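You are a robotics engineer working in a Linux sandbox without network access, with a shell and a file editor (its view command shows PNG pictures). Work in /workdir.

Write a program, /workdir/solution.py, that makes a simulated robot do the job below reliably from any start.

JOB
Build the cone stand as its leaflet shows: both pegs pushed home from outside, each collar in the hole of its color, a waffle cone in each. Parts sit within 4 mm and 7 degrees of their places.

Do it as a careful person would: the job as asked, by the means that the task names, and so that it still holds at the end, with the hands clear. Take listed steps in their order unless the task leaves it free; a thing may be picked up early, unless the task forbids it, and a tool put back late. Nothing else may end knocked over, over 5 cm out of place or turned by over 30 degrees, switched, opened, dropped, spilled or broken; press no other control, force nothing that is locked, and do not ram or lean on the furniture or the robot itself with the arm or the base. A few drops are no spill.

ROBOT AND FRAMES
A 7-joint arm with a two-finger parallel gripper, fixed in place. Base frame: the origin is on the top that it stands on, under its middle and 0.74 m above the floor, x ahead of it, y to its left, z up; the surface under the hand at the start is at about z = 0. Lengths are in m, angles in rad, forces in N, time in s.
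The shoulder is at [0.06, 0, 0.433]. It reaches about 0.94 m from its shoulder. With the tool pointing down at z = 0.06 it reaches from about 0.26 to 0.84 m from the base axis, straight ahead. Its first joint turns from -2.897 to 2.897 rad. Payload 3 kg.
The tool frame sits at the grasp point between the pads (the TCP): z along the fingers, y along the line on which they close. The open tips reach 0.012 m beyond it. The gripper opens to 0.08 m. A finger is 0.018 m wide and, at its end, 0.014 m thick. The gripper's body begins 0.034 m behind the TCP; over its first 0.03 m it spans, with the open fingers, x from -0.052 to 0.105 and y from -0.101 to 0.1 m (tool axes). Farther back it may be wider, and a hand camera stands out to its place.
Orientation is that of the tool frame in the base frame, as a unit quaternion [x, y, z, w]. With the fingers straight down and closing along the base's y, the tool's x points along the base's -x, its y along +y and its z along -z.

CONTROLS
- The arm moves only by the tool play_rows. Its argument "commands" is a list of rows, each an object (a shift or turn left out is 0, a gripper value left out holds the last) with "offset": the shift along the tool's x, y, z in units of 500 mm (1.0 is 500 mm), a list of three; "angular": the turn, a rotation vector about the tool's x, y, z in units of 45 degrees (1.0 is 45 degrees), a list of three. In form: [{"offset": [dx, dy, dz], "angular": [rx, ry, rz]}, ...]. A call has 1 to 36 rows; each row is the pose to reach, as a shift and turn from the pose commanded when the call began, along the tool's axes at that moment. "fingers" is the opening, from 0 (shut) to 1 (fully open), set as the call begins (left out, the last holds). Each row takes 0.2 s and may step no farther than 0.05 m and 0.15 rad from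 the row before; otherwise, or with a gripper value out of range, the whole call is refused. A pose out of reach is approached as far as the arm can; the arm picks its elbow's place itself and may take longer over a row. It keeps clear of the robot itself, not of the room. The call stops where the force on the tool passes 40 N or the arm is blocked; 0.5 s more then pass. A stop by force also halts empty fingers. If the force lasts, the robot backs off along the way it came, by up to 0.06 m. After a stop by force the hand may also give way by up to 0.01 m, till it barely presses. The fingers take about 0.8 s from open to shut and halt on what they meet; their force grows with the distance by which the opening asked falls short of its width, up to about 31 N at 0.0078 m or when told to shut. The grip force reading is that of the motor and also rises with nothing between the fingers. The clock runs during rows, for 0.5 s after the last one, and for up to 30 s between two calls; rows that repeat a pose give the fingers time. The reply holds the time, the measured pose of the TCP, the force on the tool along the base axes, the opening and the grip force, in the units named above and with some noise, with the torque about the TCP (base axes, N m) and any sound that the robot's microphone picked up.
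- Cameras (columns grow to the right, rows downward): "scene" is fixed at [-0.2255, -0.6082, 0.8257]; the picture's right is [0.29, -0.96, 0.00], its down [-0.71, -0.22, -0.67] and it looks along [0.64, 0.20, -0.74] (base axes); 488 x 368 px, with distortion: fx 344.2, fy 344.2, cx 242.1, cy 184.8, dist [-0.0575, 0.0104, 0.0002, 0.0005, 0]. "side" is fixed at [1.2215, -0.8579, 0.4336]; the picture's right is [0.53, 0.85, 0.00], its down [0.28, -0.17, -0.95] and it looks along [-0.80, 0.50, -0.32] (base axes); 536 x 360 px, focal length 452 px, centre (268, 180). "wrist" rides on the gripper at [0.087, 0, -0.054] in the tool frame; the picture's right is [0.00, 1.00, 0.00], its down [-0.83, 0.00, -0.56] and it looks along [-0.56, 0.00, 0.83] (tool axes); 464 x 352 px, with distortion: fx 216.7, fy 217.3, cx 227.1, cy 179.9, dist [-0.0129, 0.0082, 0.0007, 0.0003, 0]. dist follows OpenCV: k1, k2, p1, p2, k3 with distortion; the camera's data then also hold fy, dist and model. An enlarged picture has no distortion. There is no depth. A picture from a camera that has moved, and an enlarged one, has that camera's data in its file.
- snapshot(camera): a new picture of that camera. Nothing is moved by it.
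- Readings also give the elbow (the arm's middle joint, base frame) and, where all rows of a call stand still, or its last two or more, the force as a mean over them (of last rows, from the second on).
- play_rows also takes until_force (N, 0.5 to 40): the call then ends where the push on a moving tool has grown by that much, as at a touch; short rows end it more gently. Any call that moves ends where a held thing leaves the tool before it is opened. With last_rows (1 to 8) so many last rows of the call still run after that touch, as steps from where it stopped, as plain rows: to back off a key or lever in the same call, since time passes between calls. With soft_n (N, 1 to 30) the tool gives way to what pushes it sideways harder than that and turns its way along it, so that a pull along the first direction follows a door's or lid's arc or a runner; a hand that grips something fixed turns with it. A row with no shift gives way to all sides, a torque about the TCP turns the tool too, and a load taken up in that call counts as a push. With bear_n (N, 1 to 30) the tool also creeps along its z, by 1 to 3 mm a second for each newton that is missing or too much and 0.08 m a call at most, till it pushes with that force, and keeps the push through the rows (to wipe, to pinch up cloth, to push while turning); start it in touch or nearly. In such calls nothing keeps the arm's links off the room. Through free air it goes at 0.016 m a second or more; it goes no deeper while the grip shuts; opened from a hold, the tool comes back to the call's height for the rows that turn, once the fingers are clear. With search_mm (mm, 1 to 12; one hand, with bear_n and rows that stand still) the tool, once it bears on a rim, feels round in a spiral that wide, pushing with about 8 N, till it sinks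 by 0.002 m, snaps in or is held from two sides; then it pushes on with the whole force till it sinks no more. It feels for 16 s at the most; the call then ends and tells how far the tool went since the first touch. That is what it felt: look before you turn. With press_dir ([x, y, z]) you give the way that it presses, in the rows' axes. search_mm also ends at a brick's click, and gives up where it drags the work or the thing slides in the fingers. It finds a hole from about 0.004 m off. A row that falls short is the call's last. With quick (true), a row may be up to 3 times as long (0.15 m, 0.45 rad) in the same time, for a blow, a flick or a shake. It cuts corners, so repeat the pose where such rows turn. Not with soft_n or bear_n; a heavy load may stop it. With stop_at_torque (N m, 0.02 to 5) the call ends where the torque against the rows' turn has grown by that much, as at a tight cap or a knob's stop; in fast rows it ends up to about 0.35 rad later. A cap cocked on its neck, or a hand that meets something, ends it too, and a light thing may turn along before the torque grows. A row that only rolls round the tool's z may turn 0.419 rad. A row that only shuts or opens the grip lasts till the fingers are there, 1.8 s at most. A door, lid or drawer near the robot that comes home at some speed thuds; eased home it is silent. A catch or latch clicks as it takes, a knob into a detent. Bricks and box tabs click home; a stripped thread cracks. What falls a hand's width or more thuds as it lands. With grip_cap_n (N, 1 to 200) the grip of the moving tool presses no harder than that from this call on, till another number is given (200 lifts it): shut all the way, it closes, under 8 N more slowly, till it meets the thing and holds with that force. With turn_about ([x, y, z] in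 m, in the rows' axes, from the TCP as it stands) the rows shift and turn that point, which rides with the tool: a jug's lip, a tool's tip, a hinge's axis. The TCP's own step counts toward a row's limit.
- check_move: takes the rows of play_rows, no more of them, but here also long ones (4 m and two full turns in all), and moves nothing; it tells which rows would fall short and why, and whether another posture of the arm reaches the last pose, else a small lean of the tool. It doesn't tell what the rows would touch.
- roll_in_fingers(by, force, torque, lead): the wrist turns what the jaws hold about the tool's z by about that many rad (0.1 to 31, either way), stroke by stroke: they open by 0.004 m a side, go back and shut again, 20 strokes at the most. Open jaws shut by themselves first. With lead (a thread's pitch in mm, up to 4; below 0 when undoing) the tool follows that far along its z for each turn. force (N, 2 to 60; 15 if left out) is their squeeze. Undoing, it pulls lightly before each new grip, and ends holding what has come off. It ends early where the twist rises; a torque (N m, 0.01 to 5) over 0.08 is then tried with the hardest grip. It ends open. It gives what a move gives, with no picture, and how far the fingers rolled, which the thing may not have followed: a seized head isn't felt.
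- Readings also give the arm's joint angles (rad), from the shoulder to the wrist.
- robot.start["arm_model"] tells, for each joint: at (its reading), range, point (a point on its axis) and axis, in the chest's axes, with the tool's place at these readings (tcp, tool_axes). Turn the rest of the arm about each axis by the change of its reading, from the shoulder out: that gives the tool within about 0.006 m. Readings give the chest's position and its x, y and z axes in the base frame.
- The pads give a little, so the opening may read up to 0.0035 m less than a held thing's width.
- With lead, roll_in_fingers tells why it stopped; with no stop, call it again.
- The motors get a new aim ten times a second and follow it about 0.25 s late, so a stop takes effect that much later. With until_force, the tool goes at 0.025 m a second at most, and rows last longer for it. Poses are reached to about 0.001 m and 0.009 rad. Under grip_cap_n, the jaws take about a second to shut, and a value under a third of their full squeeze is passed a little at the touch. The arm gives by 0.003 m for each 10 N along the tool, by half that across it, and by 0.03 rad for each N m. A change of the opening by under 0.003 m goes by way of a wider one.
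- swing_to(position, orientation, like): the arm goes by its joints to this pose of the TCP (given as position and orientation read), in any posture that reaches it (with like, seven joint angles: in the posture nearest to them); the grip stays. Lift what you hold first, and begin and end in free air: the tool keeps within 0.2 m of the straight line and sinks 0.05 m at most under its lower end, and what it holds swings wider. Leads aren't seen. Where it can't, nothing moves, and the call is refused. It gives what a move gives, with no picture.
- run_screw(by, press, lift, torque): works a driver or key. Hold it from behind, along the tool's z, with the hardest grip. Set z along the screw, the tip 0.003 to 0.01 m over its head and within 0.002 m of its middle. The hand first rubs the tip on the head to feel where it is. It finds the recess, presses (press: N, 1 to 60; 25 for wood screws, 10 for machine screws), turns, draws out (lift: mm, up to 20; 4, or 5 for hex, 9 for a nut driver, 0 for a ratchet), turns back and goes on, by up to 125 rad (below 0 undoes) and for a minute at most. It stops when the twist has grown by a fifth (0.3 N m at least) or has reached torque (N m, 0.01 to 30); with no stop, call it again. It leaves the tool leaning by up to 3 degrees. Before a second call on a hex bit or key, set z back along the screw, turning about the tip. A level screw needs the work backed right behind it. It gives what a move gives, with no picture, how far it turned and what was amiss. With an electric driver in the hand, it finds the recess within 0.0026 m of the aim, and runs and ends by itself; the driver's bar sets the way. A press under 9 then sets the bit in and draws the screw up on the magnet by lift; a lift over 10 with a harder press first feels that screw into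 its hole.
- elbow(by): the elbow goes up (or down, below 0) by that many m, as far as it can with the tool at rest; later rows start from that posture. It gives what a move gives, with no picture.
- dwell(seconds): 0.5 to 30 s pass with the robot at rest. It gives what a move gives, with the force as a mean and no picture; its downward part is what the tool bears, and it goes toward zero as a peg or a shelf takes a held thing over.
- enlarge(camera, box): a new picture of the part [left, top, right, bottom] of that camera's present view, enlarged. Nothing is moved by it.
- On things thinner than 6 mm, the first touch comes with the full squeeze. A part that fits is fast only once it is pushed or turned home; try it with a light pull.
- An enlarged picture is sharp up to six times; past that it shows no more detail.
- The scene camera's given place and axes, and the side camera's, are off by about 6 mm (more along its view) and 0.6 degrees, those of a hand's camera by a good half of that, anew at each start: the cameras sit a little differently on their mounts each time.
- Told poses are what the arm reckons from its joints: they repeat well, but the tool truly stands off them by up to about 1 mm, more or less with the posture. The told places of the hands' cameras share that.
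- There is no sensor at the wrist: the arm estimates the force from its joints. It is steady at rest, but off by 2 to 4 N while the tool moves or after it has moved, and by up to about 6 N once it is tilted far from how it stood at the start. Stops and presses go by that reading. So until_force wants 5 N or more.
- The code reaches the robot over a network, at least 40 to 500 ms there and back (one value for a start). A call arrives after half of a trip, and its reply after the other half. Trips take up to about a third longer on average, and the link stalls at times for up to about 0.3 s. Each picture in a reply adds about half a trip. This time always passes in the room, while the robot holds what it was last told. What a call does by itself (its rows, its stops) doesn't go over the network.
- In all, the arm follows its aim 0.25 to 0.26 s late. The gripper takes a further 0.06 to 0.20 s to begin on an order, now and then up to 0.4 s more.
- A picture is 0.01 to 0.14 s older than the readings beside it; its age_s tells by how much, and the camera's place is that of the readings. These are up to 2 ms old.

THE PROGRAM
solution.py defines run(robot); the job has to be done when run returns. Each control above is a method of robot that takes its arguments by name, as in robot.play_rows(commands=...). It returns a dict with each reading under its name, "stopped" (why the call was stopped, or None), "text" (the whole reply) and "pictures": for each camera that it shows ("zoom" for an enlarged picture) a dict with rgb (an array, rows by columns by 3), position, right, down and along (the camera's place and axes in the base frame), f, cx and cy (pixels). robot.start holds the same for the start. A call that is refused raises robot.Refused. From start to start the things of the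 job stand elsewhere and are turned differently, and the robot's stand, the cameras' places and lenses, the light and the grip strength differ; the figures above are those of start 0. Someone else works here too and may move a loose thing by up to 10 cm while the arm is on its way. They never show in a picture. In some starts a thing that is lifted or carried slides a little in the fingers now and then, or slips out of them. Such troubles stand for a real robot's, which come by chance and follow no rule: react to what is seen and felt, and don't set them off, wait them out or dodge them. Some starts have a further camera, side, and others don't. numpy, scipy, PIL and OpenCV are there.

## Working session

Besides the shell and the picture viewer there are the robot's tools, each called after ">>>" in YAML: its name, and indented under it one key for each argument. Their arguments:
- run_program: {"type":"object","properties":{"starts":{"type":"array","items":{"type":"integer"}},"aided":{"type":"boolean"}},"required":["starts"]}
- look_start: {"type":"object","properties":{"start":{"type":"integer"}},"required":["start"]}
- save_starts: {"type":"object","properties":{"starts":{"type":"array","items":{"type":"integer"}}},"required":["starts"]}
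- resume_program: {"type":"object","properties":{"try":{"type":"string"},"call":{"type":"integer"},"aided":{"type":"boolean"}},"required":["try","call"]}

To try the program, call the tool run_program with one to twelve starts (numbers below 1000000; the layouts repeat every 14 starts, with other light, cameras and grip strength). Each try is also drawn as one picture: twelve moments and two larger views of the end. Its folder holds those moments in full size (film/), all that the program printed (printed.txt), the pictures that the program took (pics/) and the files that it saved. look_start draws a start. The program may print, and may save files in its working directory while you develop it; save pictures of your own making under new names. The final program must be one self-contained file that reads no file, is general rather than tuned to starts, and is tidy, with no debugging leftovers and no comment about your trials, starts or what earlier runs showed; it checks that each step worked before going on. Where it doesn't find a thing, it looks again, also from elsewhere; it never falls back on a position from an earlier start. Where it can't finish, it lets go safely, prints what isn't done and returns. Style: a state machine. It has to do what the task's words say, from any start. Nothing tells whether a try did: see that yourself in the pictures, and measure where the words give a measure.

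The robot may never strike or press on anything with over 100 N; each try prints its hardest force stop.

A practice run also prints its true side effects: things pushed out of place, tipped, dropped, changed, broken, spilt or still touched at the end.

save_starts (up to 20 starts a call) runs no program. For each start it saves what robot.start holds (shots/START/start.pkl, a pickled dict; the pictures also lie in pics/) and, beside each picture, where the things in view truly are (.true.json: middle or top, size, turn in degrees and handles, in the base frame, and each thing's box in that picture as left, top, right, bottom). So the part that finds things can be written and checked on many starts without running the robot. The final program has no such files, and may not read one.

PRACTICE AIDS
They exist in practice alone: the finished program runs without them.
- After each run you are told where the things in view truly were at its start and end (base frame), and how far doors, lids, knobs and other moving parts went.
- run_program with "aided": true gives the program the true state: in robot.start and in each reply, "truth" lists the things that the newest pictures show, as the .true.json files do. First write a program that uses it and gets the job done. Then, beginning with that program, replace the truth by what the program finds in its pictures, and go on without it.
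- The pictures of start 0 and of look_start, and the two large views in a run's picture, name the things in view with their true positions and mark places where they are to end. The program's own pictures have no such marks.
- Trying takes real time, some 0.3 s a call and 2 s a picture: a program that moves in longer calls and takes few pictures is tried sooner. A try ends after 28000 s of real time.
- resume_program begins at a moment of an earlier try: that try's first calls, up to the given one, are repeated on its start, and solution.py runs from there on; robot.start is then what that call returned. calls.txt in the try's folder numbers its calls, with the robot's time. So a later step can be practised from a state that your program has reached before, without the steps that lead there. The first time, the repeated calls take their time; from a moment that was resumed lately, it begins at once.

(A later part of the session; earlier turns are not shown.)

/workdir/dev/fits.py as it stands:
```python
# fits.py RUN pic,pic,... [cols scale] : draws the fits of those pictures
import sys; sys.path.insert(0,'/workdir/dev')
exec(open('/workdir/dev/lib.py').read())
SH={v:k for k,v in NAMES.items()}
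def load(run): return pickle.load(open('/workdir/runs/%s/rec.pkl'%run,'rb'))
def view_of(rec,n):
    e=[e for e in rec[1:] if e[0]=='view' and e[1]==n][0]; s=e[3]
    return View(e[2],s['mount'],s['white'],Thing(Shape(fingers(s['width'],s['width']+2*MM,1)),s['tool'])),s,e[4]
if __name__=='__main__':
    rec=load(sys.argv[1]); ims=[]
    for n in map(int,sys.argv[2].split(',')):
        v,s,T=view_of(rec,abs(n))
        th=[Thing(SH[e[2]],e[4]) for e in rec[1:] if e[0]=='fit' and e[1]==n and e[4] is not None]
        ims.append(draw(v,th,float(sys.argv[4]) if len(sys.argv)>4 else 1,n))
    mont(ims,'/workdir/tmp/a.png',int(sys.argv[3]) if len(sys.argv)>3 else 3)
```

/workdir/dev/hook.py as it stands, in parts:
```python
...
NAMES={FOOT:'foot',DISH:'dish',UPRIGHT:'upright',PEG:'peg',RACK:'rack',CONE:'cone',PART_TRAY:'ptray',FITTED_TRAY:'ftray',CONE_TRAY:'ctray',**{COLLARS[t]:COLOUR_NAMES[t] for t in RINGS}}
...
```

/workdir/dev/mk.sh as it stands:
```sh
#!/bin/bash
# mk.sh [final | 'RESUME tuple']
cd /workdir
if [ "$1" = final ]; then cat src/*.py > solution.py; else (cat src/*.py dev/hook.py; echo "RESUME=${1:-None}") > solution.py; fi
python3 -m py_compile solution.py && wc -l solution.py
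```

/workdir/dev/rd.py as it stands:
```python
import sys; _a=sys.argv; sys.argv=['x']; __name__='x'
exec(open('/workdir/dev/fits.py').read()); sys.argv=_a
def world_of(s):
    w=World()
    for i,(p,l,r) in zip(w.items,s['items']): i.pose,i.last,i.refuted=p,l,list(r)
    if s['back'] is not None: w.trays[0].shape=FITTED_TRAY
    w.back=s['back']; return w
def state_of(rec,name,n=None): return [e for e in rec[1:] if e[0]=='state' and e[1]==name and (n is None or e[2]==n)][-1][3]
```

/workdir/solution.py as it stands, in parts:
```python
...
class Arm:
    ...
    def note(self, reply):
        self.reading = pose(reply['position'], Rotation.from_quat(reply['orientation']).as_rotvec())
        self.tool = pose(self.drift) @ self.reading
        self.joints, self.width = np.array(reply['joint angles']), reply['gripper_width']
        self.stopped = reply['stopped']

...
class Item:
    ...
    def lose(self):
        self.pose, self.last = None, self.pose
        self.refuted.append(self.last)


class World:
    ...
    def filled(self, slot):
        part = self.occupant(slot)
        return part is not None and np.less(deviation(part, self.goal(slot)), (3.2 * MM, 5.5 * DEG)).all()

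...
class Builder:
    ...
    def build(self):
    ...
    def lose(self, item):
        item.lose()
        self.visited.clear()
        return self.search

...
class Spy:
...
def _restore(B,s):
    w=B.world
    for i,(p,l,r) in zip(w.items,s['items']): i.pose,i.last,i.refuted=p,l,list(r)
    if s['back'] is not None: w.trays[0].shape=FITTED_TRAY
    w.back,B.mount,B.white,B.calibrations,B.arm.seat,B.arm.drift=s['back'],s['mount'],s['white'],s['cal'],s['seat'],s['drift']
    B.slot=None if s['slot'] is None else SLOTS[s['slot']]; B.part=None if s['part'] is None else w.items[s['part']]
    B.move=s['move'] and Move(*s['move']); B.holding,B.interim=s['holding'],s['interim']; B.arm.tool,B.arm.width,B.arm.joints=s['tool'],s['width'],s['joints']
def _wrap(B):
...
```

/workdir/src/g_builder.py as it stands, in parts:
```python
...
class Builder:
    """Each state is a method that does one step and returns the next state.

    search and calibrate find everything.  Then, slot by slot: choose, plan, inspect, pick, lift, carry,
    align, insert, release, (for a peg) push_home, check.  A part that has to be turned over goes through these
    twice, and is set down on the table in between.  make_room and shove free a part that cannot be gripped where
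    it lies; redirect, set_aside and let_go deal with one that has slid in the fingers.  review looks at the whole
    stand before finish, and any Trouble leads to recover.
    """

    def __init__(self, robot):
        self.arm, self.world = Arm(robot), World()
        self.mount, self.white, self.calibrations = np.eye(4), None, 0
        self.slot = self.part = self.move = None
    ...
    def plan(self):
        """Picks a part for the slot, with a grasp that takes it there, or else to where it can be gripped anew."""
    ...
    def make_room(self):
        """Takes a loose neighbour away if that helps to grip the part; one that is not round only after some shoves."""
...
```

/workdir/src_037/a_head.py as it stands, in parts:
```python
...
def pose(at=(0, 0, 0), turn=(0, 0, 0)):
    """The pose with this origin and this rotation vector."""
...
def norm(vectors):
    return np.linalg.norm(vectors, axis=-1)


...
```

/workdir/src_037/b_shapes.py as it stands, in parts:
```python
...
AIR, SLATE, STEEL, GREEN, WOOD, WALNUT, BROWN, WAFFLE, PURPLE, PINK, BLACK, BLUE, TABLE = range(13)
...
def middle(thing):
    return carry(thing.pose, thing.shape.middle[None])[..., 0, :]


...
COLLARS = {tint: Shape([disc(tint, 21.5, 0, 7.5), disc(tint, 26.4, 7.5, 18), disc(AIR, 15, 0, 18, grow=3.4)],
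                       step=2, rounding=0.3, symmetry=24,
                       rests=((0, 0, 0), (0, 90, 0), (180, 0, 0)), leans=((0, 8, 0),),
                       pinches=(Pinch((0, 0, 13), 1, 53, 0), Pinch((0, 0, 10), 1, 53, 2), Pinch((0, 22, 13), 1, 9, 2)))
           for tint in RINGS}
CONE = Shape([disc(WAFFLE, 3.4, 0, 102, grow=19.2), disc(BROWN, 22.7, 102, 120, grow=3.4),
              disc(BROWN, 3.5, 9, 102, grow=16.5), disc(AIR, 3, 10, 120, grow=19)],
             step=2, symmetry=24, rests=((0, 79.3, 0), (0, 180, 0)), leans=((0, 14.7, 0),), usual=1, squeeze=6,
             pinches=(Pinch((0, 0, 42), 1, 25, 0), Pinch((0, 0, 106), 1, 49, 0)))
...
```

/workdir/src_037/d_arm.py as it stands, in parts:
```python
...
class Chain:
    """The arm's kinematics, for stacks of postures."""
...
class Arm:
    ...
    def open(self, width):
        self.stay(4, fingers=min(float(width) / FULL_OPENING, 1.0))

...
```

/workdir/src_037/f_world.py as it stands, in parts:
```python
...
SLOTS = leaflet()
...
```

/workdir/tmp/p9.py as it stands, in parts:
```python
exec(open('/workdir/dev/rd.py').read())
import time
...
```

>>> run_program:
  starts: [78,72]
  aided: true

```text
start 78: the program ran to its end; ended at 1420 s after 534 calls; force stops 0; side effects: none; picture: runs/038_start78/film.png
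truly, at the start (base frame, m): slate foot middle [0.446, -0.307, 0.012], turned -3.0 degrees; drip dish middle [0.097, -0.322, 0.021], turned 0.0 degrees; upright middle [0.057, -0.232, 0.076], turned 0.0 degrees; locking peg middle [0.059, -0.482, 0.019], turned 0.0 degrees; drip dish middle [0.097, -0.407, 0.021], turned 0.0 degrees; upright middle [0.112, -0.232, 0.076], turned 0.0 degrees; locking peg middle [0.125, -0.482, 0.019], turned 180.0 degrees; cone rack middle [0.222, -0.343, 0.022], turned 90.0 degrees; cone collar middle [0.704, -0.467, 0.019], turned 0.0 degrees; waffle cone middle [0.798, -0.467, 0.07], turned 0.0 degrees; cone collar middle [0.704, -0.383, 0.019], turned 0.0 degrees; waffle cone middle [0.798, -0.383, 0.07], turned 0.0 degrees; cone collar middle [0.704, -0.299, 0.019], turned 0.0 degrees; waffle cone middle [0.798, -0.299, 0.07], turned 0.0 degrees; cone collar middle [0.704, -0.215, 0.019], turned 0.0 degrees; waffle cone middle [0.798, -0.215, 0.07], turned 0.0 degrees
truly, at the end (base frame, m): slate foot middle [0.447, -0.308, 0.012], turned -2.0 degrees; drip dish middle [0.385, -0.304, 0.027], turned -2.0 degrees; upright middle [0.586, -0.314, 0.071], turned -2.0 degrees; locking peg middle [0.589, -0.314, 0.123], turned 178.0 degrees; drip dish middle [0.51, -0.312, 0.027], turned 178.0 degrees; upright middle [0.307, -0.302, 0.071], turned -2.0 degrees; locking peg middle [0.305, -0.302, 0.123], turned -2.0 degrees; cone rack middle [0.447, -0.308, 0.11], turned -2.0 degrees; cone collar middle [0.415, -0.306, 0.115], turned -24.0 degrees; waffle cone middle [0.478, -0.309, 0.102], turned -143.0 degrees; cone collar middle [0.54, -0.312, 0.115], turned 3.0 degrees; waffle cone middle [0.415, -0.306, 0.103], turned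 109.0 degrees; cone collar middle [0.355, -0.304, 0.115], turned -53.0 degrees; waffle cone middle [0.355, -0.304, 0.103], turned 110.0 degrees; cone collar middle [0.478, -0.309, 0.115], turned 15.0 degrees; waffle cone middle [0.54, -0.312, 0.102], turned 98.0 degrees
carry: the arm was stopped (stopped in row 29: the held thing left the tool; the commanded pose is now the measured one)
The cone stand is built.
cpu 215 calls 534 pics 167

start 72: the program ran to its end; ended at 1572 s after 590 calls; force stops 0; side effects: none; picture: runs/038_start72/film.png
truly, at the start (base frame, m): slate foot middle [0.404, -0.312, 0.012], turned 4.0 degrees; drip dish middle [0.053, -0.318, 0.021], turned 0.0 degrees; upright middle [0.013, -0.228, 0.076], turned 0.0 degrees; locking peg middle [0.014, -0.478, 0.019], turned 0.0 degrees; drip dish middle [0.052, -0.403, 0.021], turned 0.0 degrees; upright middle [0.068, -0.228, 0.076], turned 0.0 degrees; locking peg middle [0.08, -0.478, 0.019], turned 180.0 degrees; cone rack middle [0.178, -0.339, 0.022], turned 90.0 degrees; cone collar middle [0.654, -0.467, 0.019], turned 0.0 degrees; waffle cone middle [0.748, -0.467, 0.07], turned 0.0 degrees; cone collar middle [0.654, -0.383, 0.019], turned 0.0 degrees; waffle cone middle [0.748, -0.383, 0.07], turned 0.0 degrees; cone collar middle [0.654, -0.299, 0.019], turned 0.0 degrees; waffle cone middle [0.748, -0.299, 0.07], turned 0.0 degrees; cone collar middle [0.654, -0.215, 0.019], turned 0.0 degrees; waffle cone middle [0.748, -0.215, 0.07], turned 0.0 degrees
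truly, at the end (base frame, m): slate foot middle [0.402, -0.313, 0.012], turned 4.0 degrees; drip dish middle [0.34, -0.317, 0.027], turned 4.0 degrees; upright middle [0.542, -0.303, 0.071], turned 4.0 degrees; locking peg middle [0.545, -0.303, 0.123], turned -176.0 degrees; drip dish middle [0.463, -0.308, 0.027], turned -176.0 degrees; upright middle [0.263, -0.323, 0.071], turned 4.0 degrees; locking peg middle [0.261, -0.323, 0.123], turned 4.0 degrees; cone rack middle [0.402, -0.314, 0.11], turned 4.0 degrees; cone collar middle [0.371, -0.317, 0.115], turned -3.0 degrees; waffle cone middle [0.494, -0.307, 0.103], turned 163.0 degrees; cone collar middle [0.494, -0.307, 0.115], turned -5.0 degrees; waffle cone middle [0.371, -0.317, 0.103], turned 116.0 degrees; cone collar middle [0.309, -0.32, 0.115], turned -55.0 degrees; waffle cone middle [0.309, -0.32, 0.103], turned -134.0 degrees; cone collar middle [0.433, -0.313, 0.115], turned 108.0 degrees; waffle cone middle [0.433, -0.313, 0.103], turned 172.0 degrees
insert: the left dish did not go in
lift: the part for the cone in the purple collar did not come along
carry: the arm was stopped (stopped in row 15: the held thing left the tool; the commanded pose is now the measured one)
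lift: the part for the cone in the black collar did not come along
The cone stand is built.
cpu 232 calls 590 pics 181
```

```bash
cd /workdir; cat > tmp/m1.py <<'EOF'
exec(open('/workdir/dev/rd.py').read())
import time, types
np.set_printoptions(suppress=True,precision=0,linewidth=200)
rec=load('038_start78'); ch=Chain(rec[0])
k=[s.name for s in SLOTS].index('black collar')
e=[e for e in rec[1:] if e[0]=='state' and e[1]=='plan' and e[3]['slot']==k][0]; print(e[2]); s=e[3]
for xy in [(0.748,-0.2),(0.777,-0.2),(0.762,-0.257),(0.76,-0.425)][int(sys.argv[1])::2]:
    B=Builder.__new__(Builder); B.world=w=world_of(s); B.arm=types.SimpleNamespace(chain=ch); B.holding=B.interim=False; B.tries=Counter(); B.slot=SLOTS[k]; B.visited=set()
    c=[p for p in w.parts if p.shape is COLLARS[BLACK]][0]; c.pose=c.pose.copy(); c.pose[:2,3]=xy
    if xy[0]==0.777:
        o=min((p for p in w.parts if p.shape is CONE),key=lambda p:norm(middle(p)-middle(c))); o.pose=o.pose.copy(); o.pose[:2,3]=(0.824,-0.22)
    for n in range(5):
        t=time.process_time(); nxt=B.plan()
        if nxt==B.make_room: nxt=B.make_room(); print('  make_room',end='')
        print(xy,nxt.__name__,NAMES[B.part.shape],middle(B.part)*1e3,B.interim,B.move and B.move.rest[:3,3]*1e3,'%.1fs'%(time.process_time()-t),flush=True)
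        if nxt!=B.inspect or B.part is c: break
        B.part.pose=B.move.rest
EOF
(timeout 200 python3 tmp/m1.py 0 > tmp/o1 2>&1 & timeout 200 python3 tmp/m1.py 1 > tmp/o2 2>&1; wait); cat tmp/o1 tmp/o2; awk 'NR>=255 && NR<=345 {printf "%s:%s:%s ", $1,int($2),substr($4,1,2)}' runs/037_start78/calls.txt; ls runs/037_start78/pics | grep png | sed -n 80,112p | tr '\n' ' '
```

```text
271
  make_room(0.748, -0.2) inspect cone [ 800. -213.   70.] True [  50. -405.   13.] 42.2s
(0.748, -0.2) inspect black [ 748. -200.   19.] False [ 479. -308.  106.] 0.7s
(0.762, -0.257) inspect black [ 762. -257.   19.] False [ 479. -308.  106.] 0.5s
271
  make_room(0.777, -0.2) inspect cone [ 824. -220.   70.] True [ 147. -305.   13.] 43.3s
(0.777, -0.2) inspect black [ 777. -200.   19.] False [ 479. -308.  106.] 0.6s
(0.76, -0.425) inspect black [ 760. -425.   19.] False [ 479. -308.  106.] 0.7s
255:689:pl 256:694:pl 257:694:en 258:698:pl 259:698:en 260:705:pl 261:710:pl 262:711:el 263:712:pl 264:712:en 265:718:pl 266:718:en 267:719:en 268:723:pl 269:725:pl 270:727:pl 271:732:pl 272:734:pl 273:736:pl 274:739:pl 275:740:en 276:744:pl 277:744:en 278:778:pl 279:778:en 280:782:pl 281:782:en 282:816:pl 283:816:en 284:820:pl 285:820:en 286:854:pl 287:856:el 288:856:en 289:859:pl 290:863:pl 291:864:en 292:871:pl 293:871:en 294:875:pl 295:876:en 296:898:pl 297:899:en 298:902:pl 299:903:en 300:915:pl 301:916:pl 302:916:en 303:921:pl 304:921:en 305:939:pl 306:939:en 307:943:pl 308:943:en 309:968:pl 310:968:en 311:973:pl 312:973:en 313:1000:pl 314:1000:en 315:1004:pl 316:1004:en 317:1030:pl 318:1031:sw 319:1033:sw 320:1033:en 321:1037:pl 322:1037:en 323:1054:pl 324:1056:sw 325:1057:sw 326:1058:en 327:1061:pl 328:1061:en 329:1080:pl 330:1082:sw 331:1083:sw 332:1083:en 333:1088:pl 334:1088:en 335:1121:pl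 336:1122:sw 337:1123:en 338:1126:pl 339:1127:en 340:1160:pl 341:1161:en 342:1165:pl 343:1165:en 344:1199:pl 345:1199:en 287_zoom.png 289_zoom.png 296_zoom.png 298_zoom.png 303_zoom.png 305_zoom.png 306_zoom.png 315_zoom.png 317_zoom.png 320_zoom.png 322_zoom.png 324_zoom.png 327_zoom.png 330_zoom.png 334_zoom.png 336_zoom.png 338_zoom.png 340_zoom.png 342_zoom.png 346_zoom.png 348_zoom.png 350_zoom.png 352_zoom.png 355_zoom.png 357_zoom.png 359_zoom.png 361_zoom.png 366_zoom.png 368_zoom.png 372_zoom.png 374_zoom.png 378_zoom.png 381_zoom.png 
```

```bash
cd /workdir; cat > tmp/tail.py <<'EOF'

def run(robot):
    R=Spy(robot); rec=pickle.load(open('/workdir/runs/038_start78/rec.pkl','rb')); now=robot.start; R.start=rec[0]; R.n=273
    k=[s.name for s in SLOTS].index('black collar')
    s=[e for e in rec[1:] if e[0]=='state' and e[1]=='plan' and e[3]['slot']==k][0][3]
    _REC.append({k:v for k,v in R.start.items()})
    B=Builder(R); _wrap(B); _restore(B,s); B.arm.note(now)
    c=[p for p in B.world.parts if p.shape is COLLARS[BLACK]][0]; c.pose=c.pose.copy(); c.pose[:2,3]=(0.752,-0.2); B.part=c; c.lose()
    choose=B.choose
    def choose2(): return B.finish if B.world.filled(SLOTS[k]) else choose()
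    choose2.__name__='choose'; B.choose=choose2
    search=B.search
    def search2(): return B.finish if time.process_time()-_T0>330 else search()
    search2.__name__='search'; B.search=search2
    try: B.build()
    finally: pickle.dump(_REC,open('rec.pkl','wb'))
EOF
dev/mk.sh; cat tmp/tail.py >> solution.py; python3 -m py_compile solution.py
```

```text
2134 solution.py
```

>>> resume_program:
  try: "037_start78"
  call: 273
  aided: true

```text
start 78: the program ran to its end; ended at 890 s after 54 calls; force stops 0; side effects: none; picture: runs/039_start78/film.png
truly, at the start (base frame, m): slate foot middle [0.446, -0.307, 0.012], turned -3.0 degrees; drip dish middle [0.097, -0.322, 0.021], turned 0.0 degrees; upright middle [0.057, -0.232, 0.076], turned 0.0 degrees; locking peg middle [0.059, -0.482, 0.019], turned 0.0 degrees; drip dish middle [0.097, -0.407, 0.021], turned 0.0 degrees; upright middle [0.112, -0.232, 0.076], turned 0.0 degrees; locking peg middle [0.125, -0.482, 0.019], turned 180.0 degrees; cone rack middle [0.222, -0.343, 0.022], turned 90.0 degrees; cone collar middle [0.704, -0.467, 0.019], turned 0.0 degrees; waffle cone middle [0.798, -0.467, 0.07], turned 0.0 degrees; cone collar middle [0.704, -0.383, 0.019], turned 0.0 degrees; waffle cone middle [0.798, -0.383, 0.07], turned 0.0 degrees; cone collar middle [0.704, -0.299, 0.019], turned 0.0 degrees; waffle cone middle [0.798, -0.299, 0.07], turned 0.0 degrees; cone collar middle [0.704, -0.215, 0.019], turned 0.0 degrees; waffle cone middle [0.798, -0.215, 0.07], turned 0.0 degrees
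truly, at the end (base frame, m): slate foot middle [0.448, -0.307, 0.012], turned -3.0 degrees; drip dish middle [0.386, -0.303, 0.027], turned -3.0 degrees; upright middle [0.588, -0.314, 0.071], turned -3.0 degrees; locking peg middle [0.59, -0.314, 0.123], turned 177.0 degrees; drip dish middle [0.511, -0.309, 0.027], turned 177.0 degrees; upright middle [0.308, -0.3, 0.071], turned -3.0 degrees; locking peg middle [0.305, -0.299, 0.123], turned -4.0 degrees; cone rack middle [0.448, -0.306, 0.11], turned -3.0 degrees; cone collar middle [0.417, -0.305, 0.115], turned -25.0 degrees; waffle cone middle [0.798, -0.467, 0.07], turned 0.0 degrees; cone collar middle [0.704, -0.383, 0.019], turned 0.0 degrees; waffle cone middle [0.798, -0.383, 0.07], turned 0.0 degrees; cone collar middle [0.356, -0.302, 0.115], turned -89.0 degrees; waffle cone middle [0.798, -0.299, 0.07], turned 0.0 degrees; cone collar middle [0.48, -0.308, 0.115], turned -11.0 degrees; waffle cone middle [0.105, -0.404, 0.024], turned -74.0 degrees
Not done: blue collar, cone in the purple collar, cone in the pink collar, cone in the black collar, cone in the blue collar
```

```bash
cd /workdir; dev/mk.sh final; grep -v "^   #\|   pic" runs/039_start78/dev.txt | cut -c1-150 | head -90
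```

```text
2014 solution.py
== search #273 cpu1 black collar
     ctray True sup 0.85 col 0.76 seen 0.49 d [ 0.   0.1 -0.1] 0.1 
     found black [ 754.1 -202.5   20.5] sup 0.78 col 0.67 seen 0.54 ERR [0.6 0.4 0.9] yaw -76.1 tilt 1.9/0
     missing []
== search #277 cpu18 black collar
== choose #277 cpu18 black collar
== plan #277 cpu18 black collar
== make_room #277 cpu63 black collar
   plan cone interim w25 [ 797.2 -211.    92.7] tilt -35 cam 152 [  85.9 -405.4   46.8] tilt 51 cam 0
== inspect #277 cpu67 black collar (interim)
     ctray None sup 0.85 col 0.76 seen 0.49 d [0. 0. 0.] 0.0 
     black None sup 0.00 col 0.00 seen 0.00 d [0. 0. 0.] 0.0 ERR [0.6 0.4 0.9] yaw -76.1 tilt 1.9/0
     blue None sup 0.00 col 0.00 seen 0.00 d [0. 0. 0.] 0.0 ERR [ 0.3  0.3 -0.1] yaw 9.5 tilt 0.0/0
     cone True  d [-0.6 -1.2  0.1] 0.0 ERR [ 0.9 -0.4 -0.4] yaw -5.1 tilt 179.9/0
     cone True  d [ 3.2 -0.9  0. ] 0.0 ERR [ 1.   0.5 -0.8] yaw 4.4 tilt 179.9/0
     cone True  d [-1.1 -1.8 -0.1] 0.0 ERR [ 0.9 -0.3 -0.7] yaw -0.7 tilt 179.9/0
== pick #282 cpu67 black collar (interim)
     ctray None sup 0.85 col 0.76 seen 0.49 d [0. 0. 0.] 0.0 
     black None sup 0.00 col 0.00 seen 0.00 d [0. 0. 0.] 0.0 ERR [0.6 0.4 0.9] yaw -76.1 tilt 1.9/0
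     blue None sup 0.00 col 0.00 seen 0.00 d [0. 0. 0.] 0.0 ERR [ 0.3  0.3 -0.1] yaw 9.5 tilt 0.0/0
     cone True  d [ 0.3 -0.2  0.2] 0.0 ERR [ 1.3 -0.6 -0.2] yaw -5.1 tilt 179.9/0
     cone True  d [ 0.7 -0.3  0.1] 0.0 ERR [ 1.7  0.3 -0.6] yaw 4.4 tilt 179.9/0
     cone True  d [ 0.4 -0.2  0.2] 0.0 ERR [ 1.2 -0.4 -0.5] yaw -0.7 tilt 179.9/0
     cone True  d [ 0.1 -0.1  0.1] 0.0 ERR [ 1.8  0.2 -0.6] yaw 4.4 tilt 179.9/0
== lift #288 cpu69 black collar (interim)
== carry #289 cpu69 black collar (interim)
== align #293 cpu69 black collar (interim)
     TRUTH waffle cone [ 107. -406.   72.] yaw -99.0 tilt 86
     in hand True sup 0.87 col 0.83 seen 0.66 d [-0.3 -0.2 -0. ] [-0.1 -0.1  0.1] ERR [ 0.8 -0.7 -0.8] yaw 1.8 tilt 94.1/86
     TRUTH waffle cone [ 107. -406.   63.] yaw -99.0 tilt 86
     in hand True sup 0.86 col 0.82 seen 0.66 d [-0.   0.   0.1] [ 0.  -0.1 -0. ] ERR [ 1.5 -0.6 -2.2] yaw 1.7 tilt 94.2/86
== insert #297 cpu69 black collar (interim)
== release #298 cpu69 black collar (interim)
== check #300 cpu69 black collar (interim)
     TRUTH waffle cone [ 105. -404.   24.] yaw -74.0 tilt 101
     cone True  d [-2.6  2.3 -0.3] 2.1 ERR [ 0.4 -0.1 -0.6] yaw 3.7 tilt 79.3/101
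== choose #301 cpu70 black collar (interim)
== plan #301 cpu70 black collar (interim)
   plan black  w53 [ 753.7 -204.9   36.2] tilt -11 cam -110 [ 477.7 -307.3  131.2] tilt -10 cam 148
== inspect #301 cpu71 black collar
     ctray True sup 0.69 col 0.88 seen 0.30 d [ 0.2 -0.9 -0. ] 0.0 
     black True  d [-1.8 -0.3  0. ] 0.0 ERR [0.7 0.1 0.9] yaw -76.1 tilt 1.9/0
     blue None sup 0.00 col 0.00 seen 0.00 d [0. 0. 0.] 0.0 ERR [ 0.3  0.3 -0.1] yaw 9.5 tilt 0.0/0
     cone None sup 0.00 col 0.00 seen 0.00 d [0. 0. 0.] 0.0 ERR [ 1.3 -0.6 -0.2] yaw -5.1 tilt 179.9/0
     cone True  d [0.  0.5 0. ] 0.0 ERR [ 1.3  0.  -0.5] yaw -0.7 tilt 179.9/0
== pick #306 cpu72 black collar
     ctray True sup 0.73 col 0.84 seen 0.29 d [-0.1 -0.8  0.1] 0.0 
     black True  d [-0.2 -0.2 -0.1] 0.0 ERR [ 0.6 -0.   0.8] yaw -76.1 tilt 1.9/0
     blue None sup 0.00 col 0.00 seen 0.00 d [0. 0. 0.] 0.0 ERR [ 0.3  0.3 -0.1] yaw 9.5 tilt 0.0/0
     cone None sup 0.00 col 0.00 seen 0.00 d [0. 0. 0.] 0.0 ERR [ 1.3 -0.6 -0.2] yaw -5.1 tilt 179.9/0
     cone True  d [0.2 0.3 0. ] 0.0 ERR [ 1.4  0.4 -0.4] yaw -0.7 tilt 179.9/0
     black True  d [ 0.4  0.4 -0. ] 0.1 ERR [0.9 0.4 0.8] yaw -76.1 tilt 1.9/0
== lift #311 cpu74 black collar
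== carry #312 cpu74 black collar
== align #313 cpu74 black collar
     TRUTH cone collar [ 479. -310.  164.] yaw -11.0 tilt 2
     in hand True sup 0.75 col 0.87 seen 0.47 d [-0.1  0.1 -0.1] [ 1.3  1.5 -0.2] ERR [-0.2  0.3  0.6] yaw -81.4 tilt 1.7/2
     rack True sup 0.83 col 0.71 seen 0.29 d [ 1.5  1.7 -0.4] 1.0 ERR [ 1.4 -0.5 -0.4] yaw 0.2 tilt 0.7/0
     TRUTH cone collar [ 480. -309.  129.] yaw -11.0 tilt 1
     in hand True sup 0.78 col 0.81 seen 0.47 d [-0.  0.  0.] [ 0.1 -0.  -0. ] ERR [0.4 0.6 0.5] yaw -81.4 tilt 0.2/1
     rack True sup 0.64 col 0.64 seen 0.15 d [ 0.3 -1.1 -0.4] 1.7 ERR [ 1.7 -1.6 -0.7] yaw 1.5 tilt 1.1/0
== insert #317 cpu77 black collar
== release #318 cpu77 black collar
== check #320 cpu77 black collar
     TRUTH cone collar [ 480. -308.  115.] yaw -11.0 tilt 0
     rack True sup 0.84 col 0.69 seen 0.33 d [-0.4  1.   0.3] 1.6 ERR [ 1.3 -0.6 -0.4] yaw 0.2 tilt 0.3/0
     black True  d [0.2 0.2 0. ] 0.8 ERR [ 0.9 -0.3 -0.2] yaw -81.4 tilt 0.9/0
== finish #326 cpu79 black collar
```

```bash
cd /workdir; dev/mk.sh final; awk 'length>120' solution.py; diff solution_037.py.keep solution.py; tail -3 solution.py
```

```text
2014 solution.py
1515,1517c1515,1517
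<     twice, and is set down on the table in between.  shove frees a part that cannot be gripped where it lies;
<     redirect, set_aside and let_go deal with one that has slid in the fingers.  review looks at the whole stand
<     before finish, and any Trouble leads to recover.
---
>     twice, and is set down on the table in between.  make_room and shove free a part that cannot be gripped where
>     it lies; redirect, set_aside and let_go deal with one that has slid in the fingers.  review looks at the whole
>     stand before finish, and any Trouble leads to recover.
1763,1764c1763,1764
<         if not self.exhausted((slot, 'no grasp'), 6):
<             return self.lose(self.part) if self.part in built_in else self.shove
---
>         if not self.exhausted((slot, 'no grasp'), 8):
>             return self.lose(self.part) if self.part in built_in else self.make_room
1766a1767,1782
> 
>     def make_room(self):
>         """Takes a loose neighbour away if that helps to grip the part; one that is not round only after some shoves."""
>         world, part, goal = self.world, self.part, self.world.goal(self.slot)
>         gaps = {other: norm((middle(other) - middle(part))[:2]) for other in world.parts
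>                 if other not in (part, *world.built_in())
>                 and (other.shape.round or self.tries[self.slot, 'no grasp'] > 3)}
>         near = sorted((other for other in gaps if gaps[other] < 0.08 + other.shape.radius), key=gaps.get)
>         cleared = self.planner(part, *near, slack=1)
>         if near and (cleared.direct(part, goal) or cleared.detour(part, goal)):
>             for slack, other in ((slack, other) for other in near for slack in (0, 1)):
>                 slot = next(slot for slot in SLOTS if slot.shape is other.shape and not world.occupant(slot))
>                 if move := self.planner(other, slack=slack).detour(other, world.goal(slot)):
>                     self.part, self.move, self.interim = other, move, True
>                     return self.inspect
>         return self.shove

def run(robot):
    Builder(robot).build()
```

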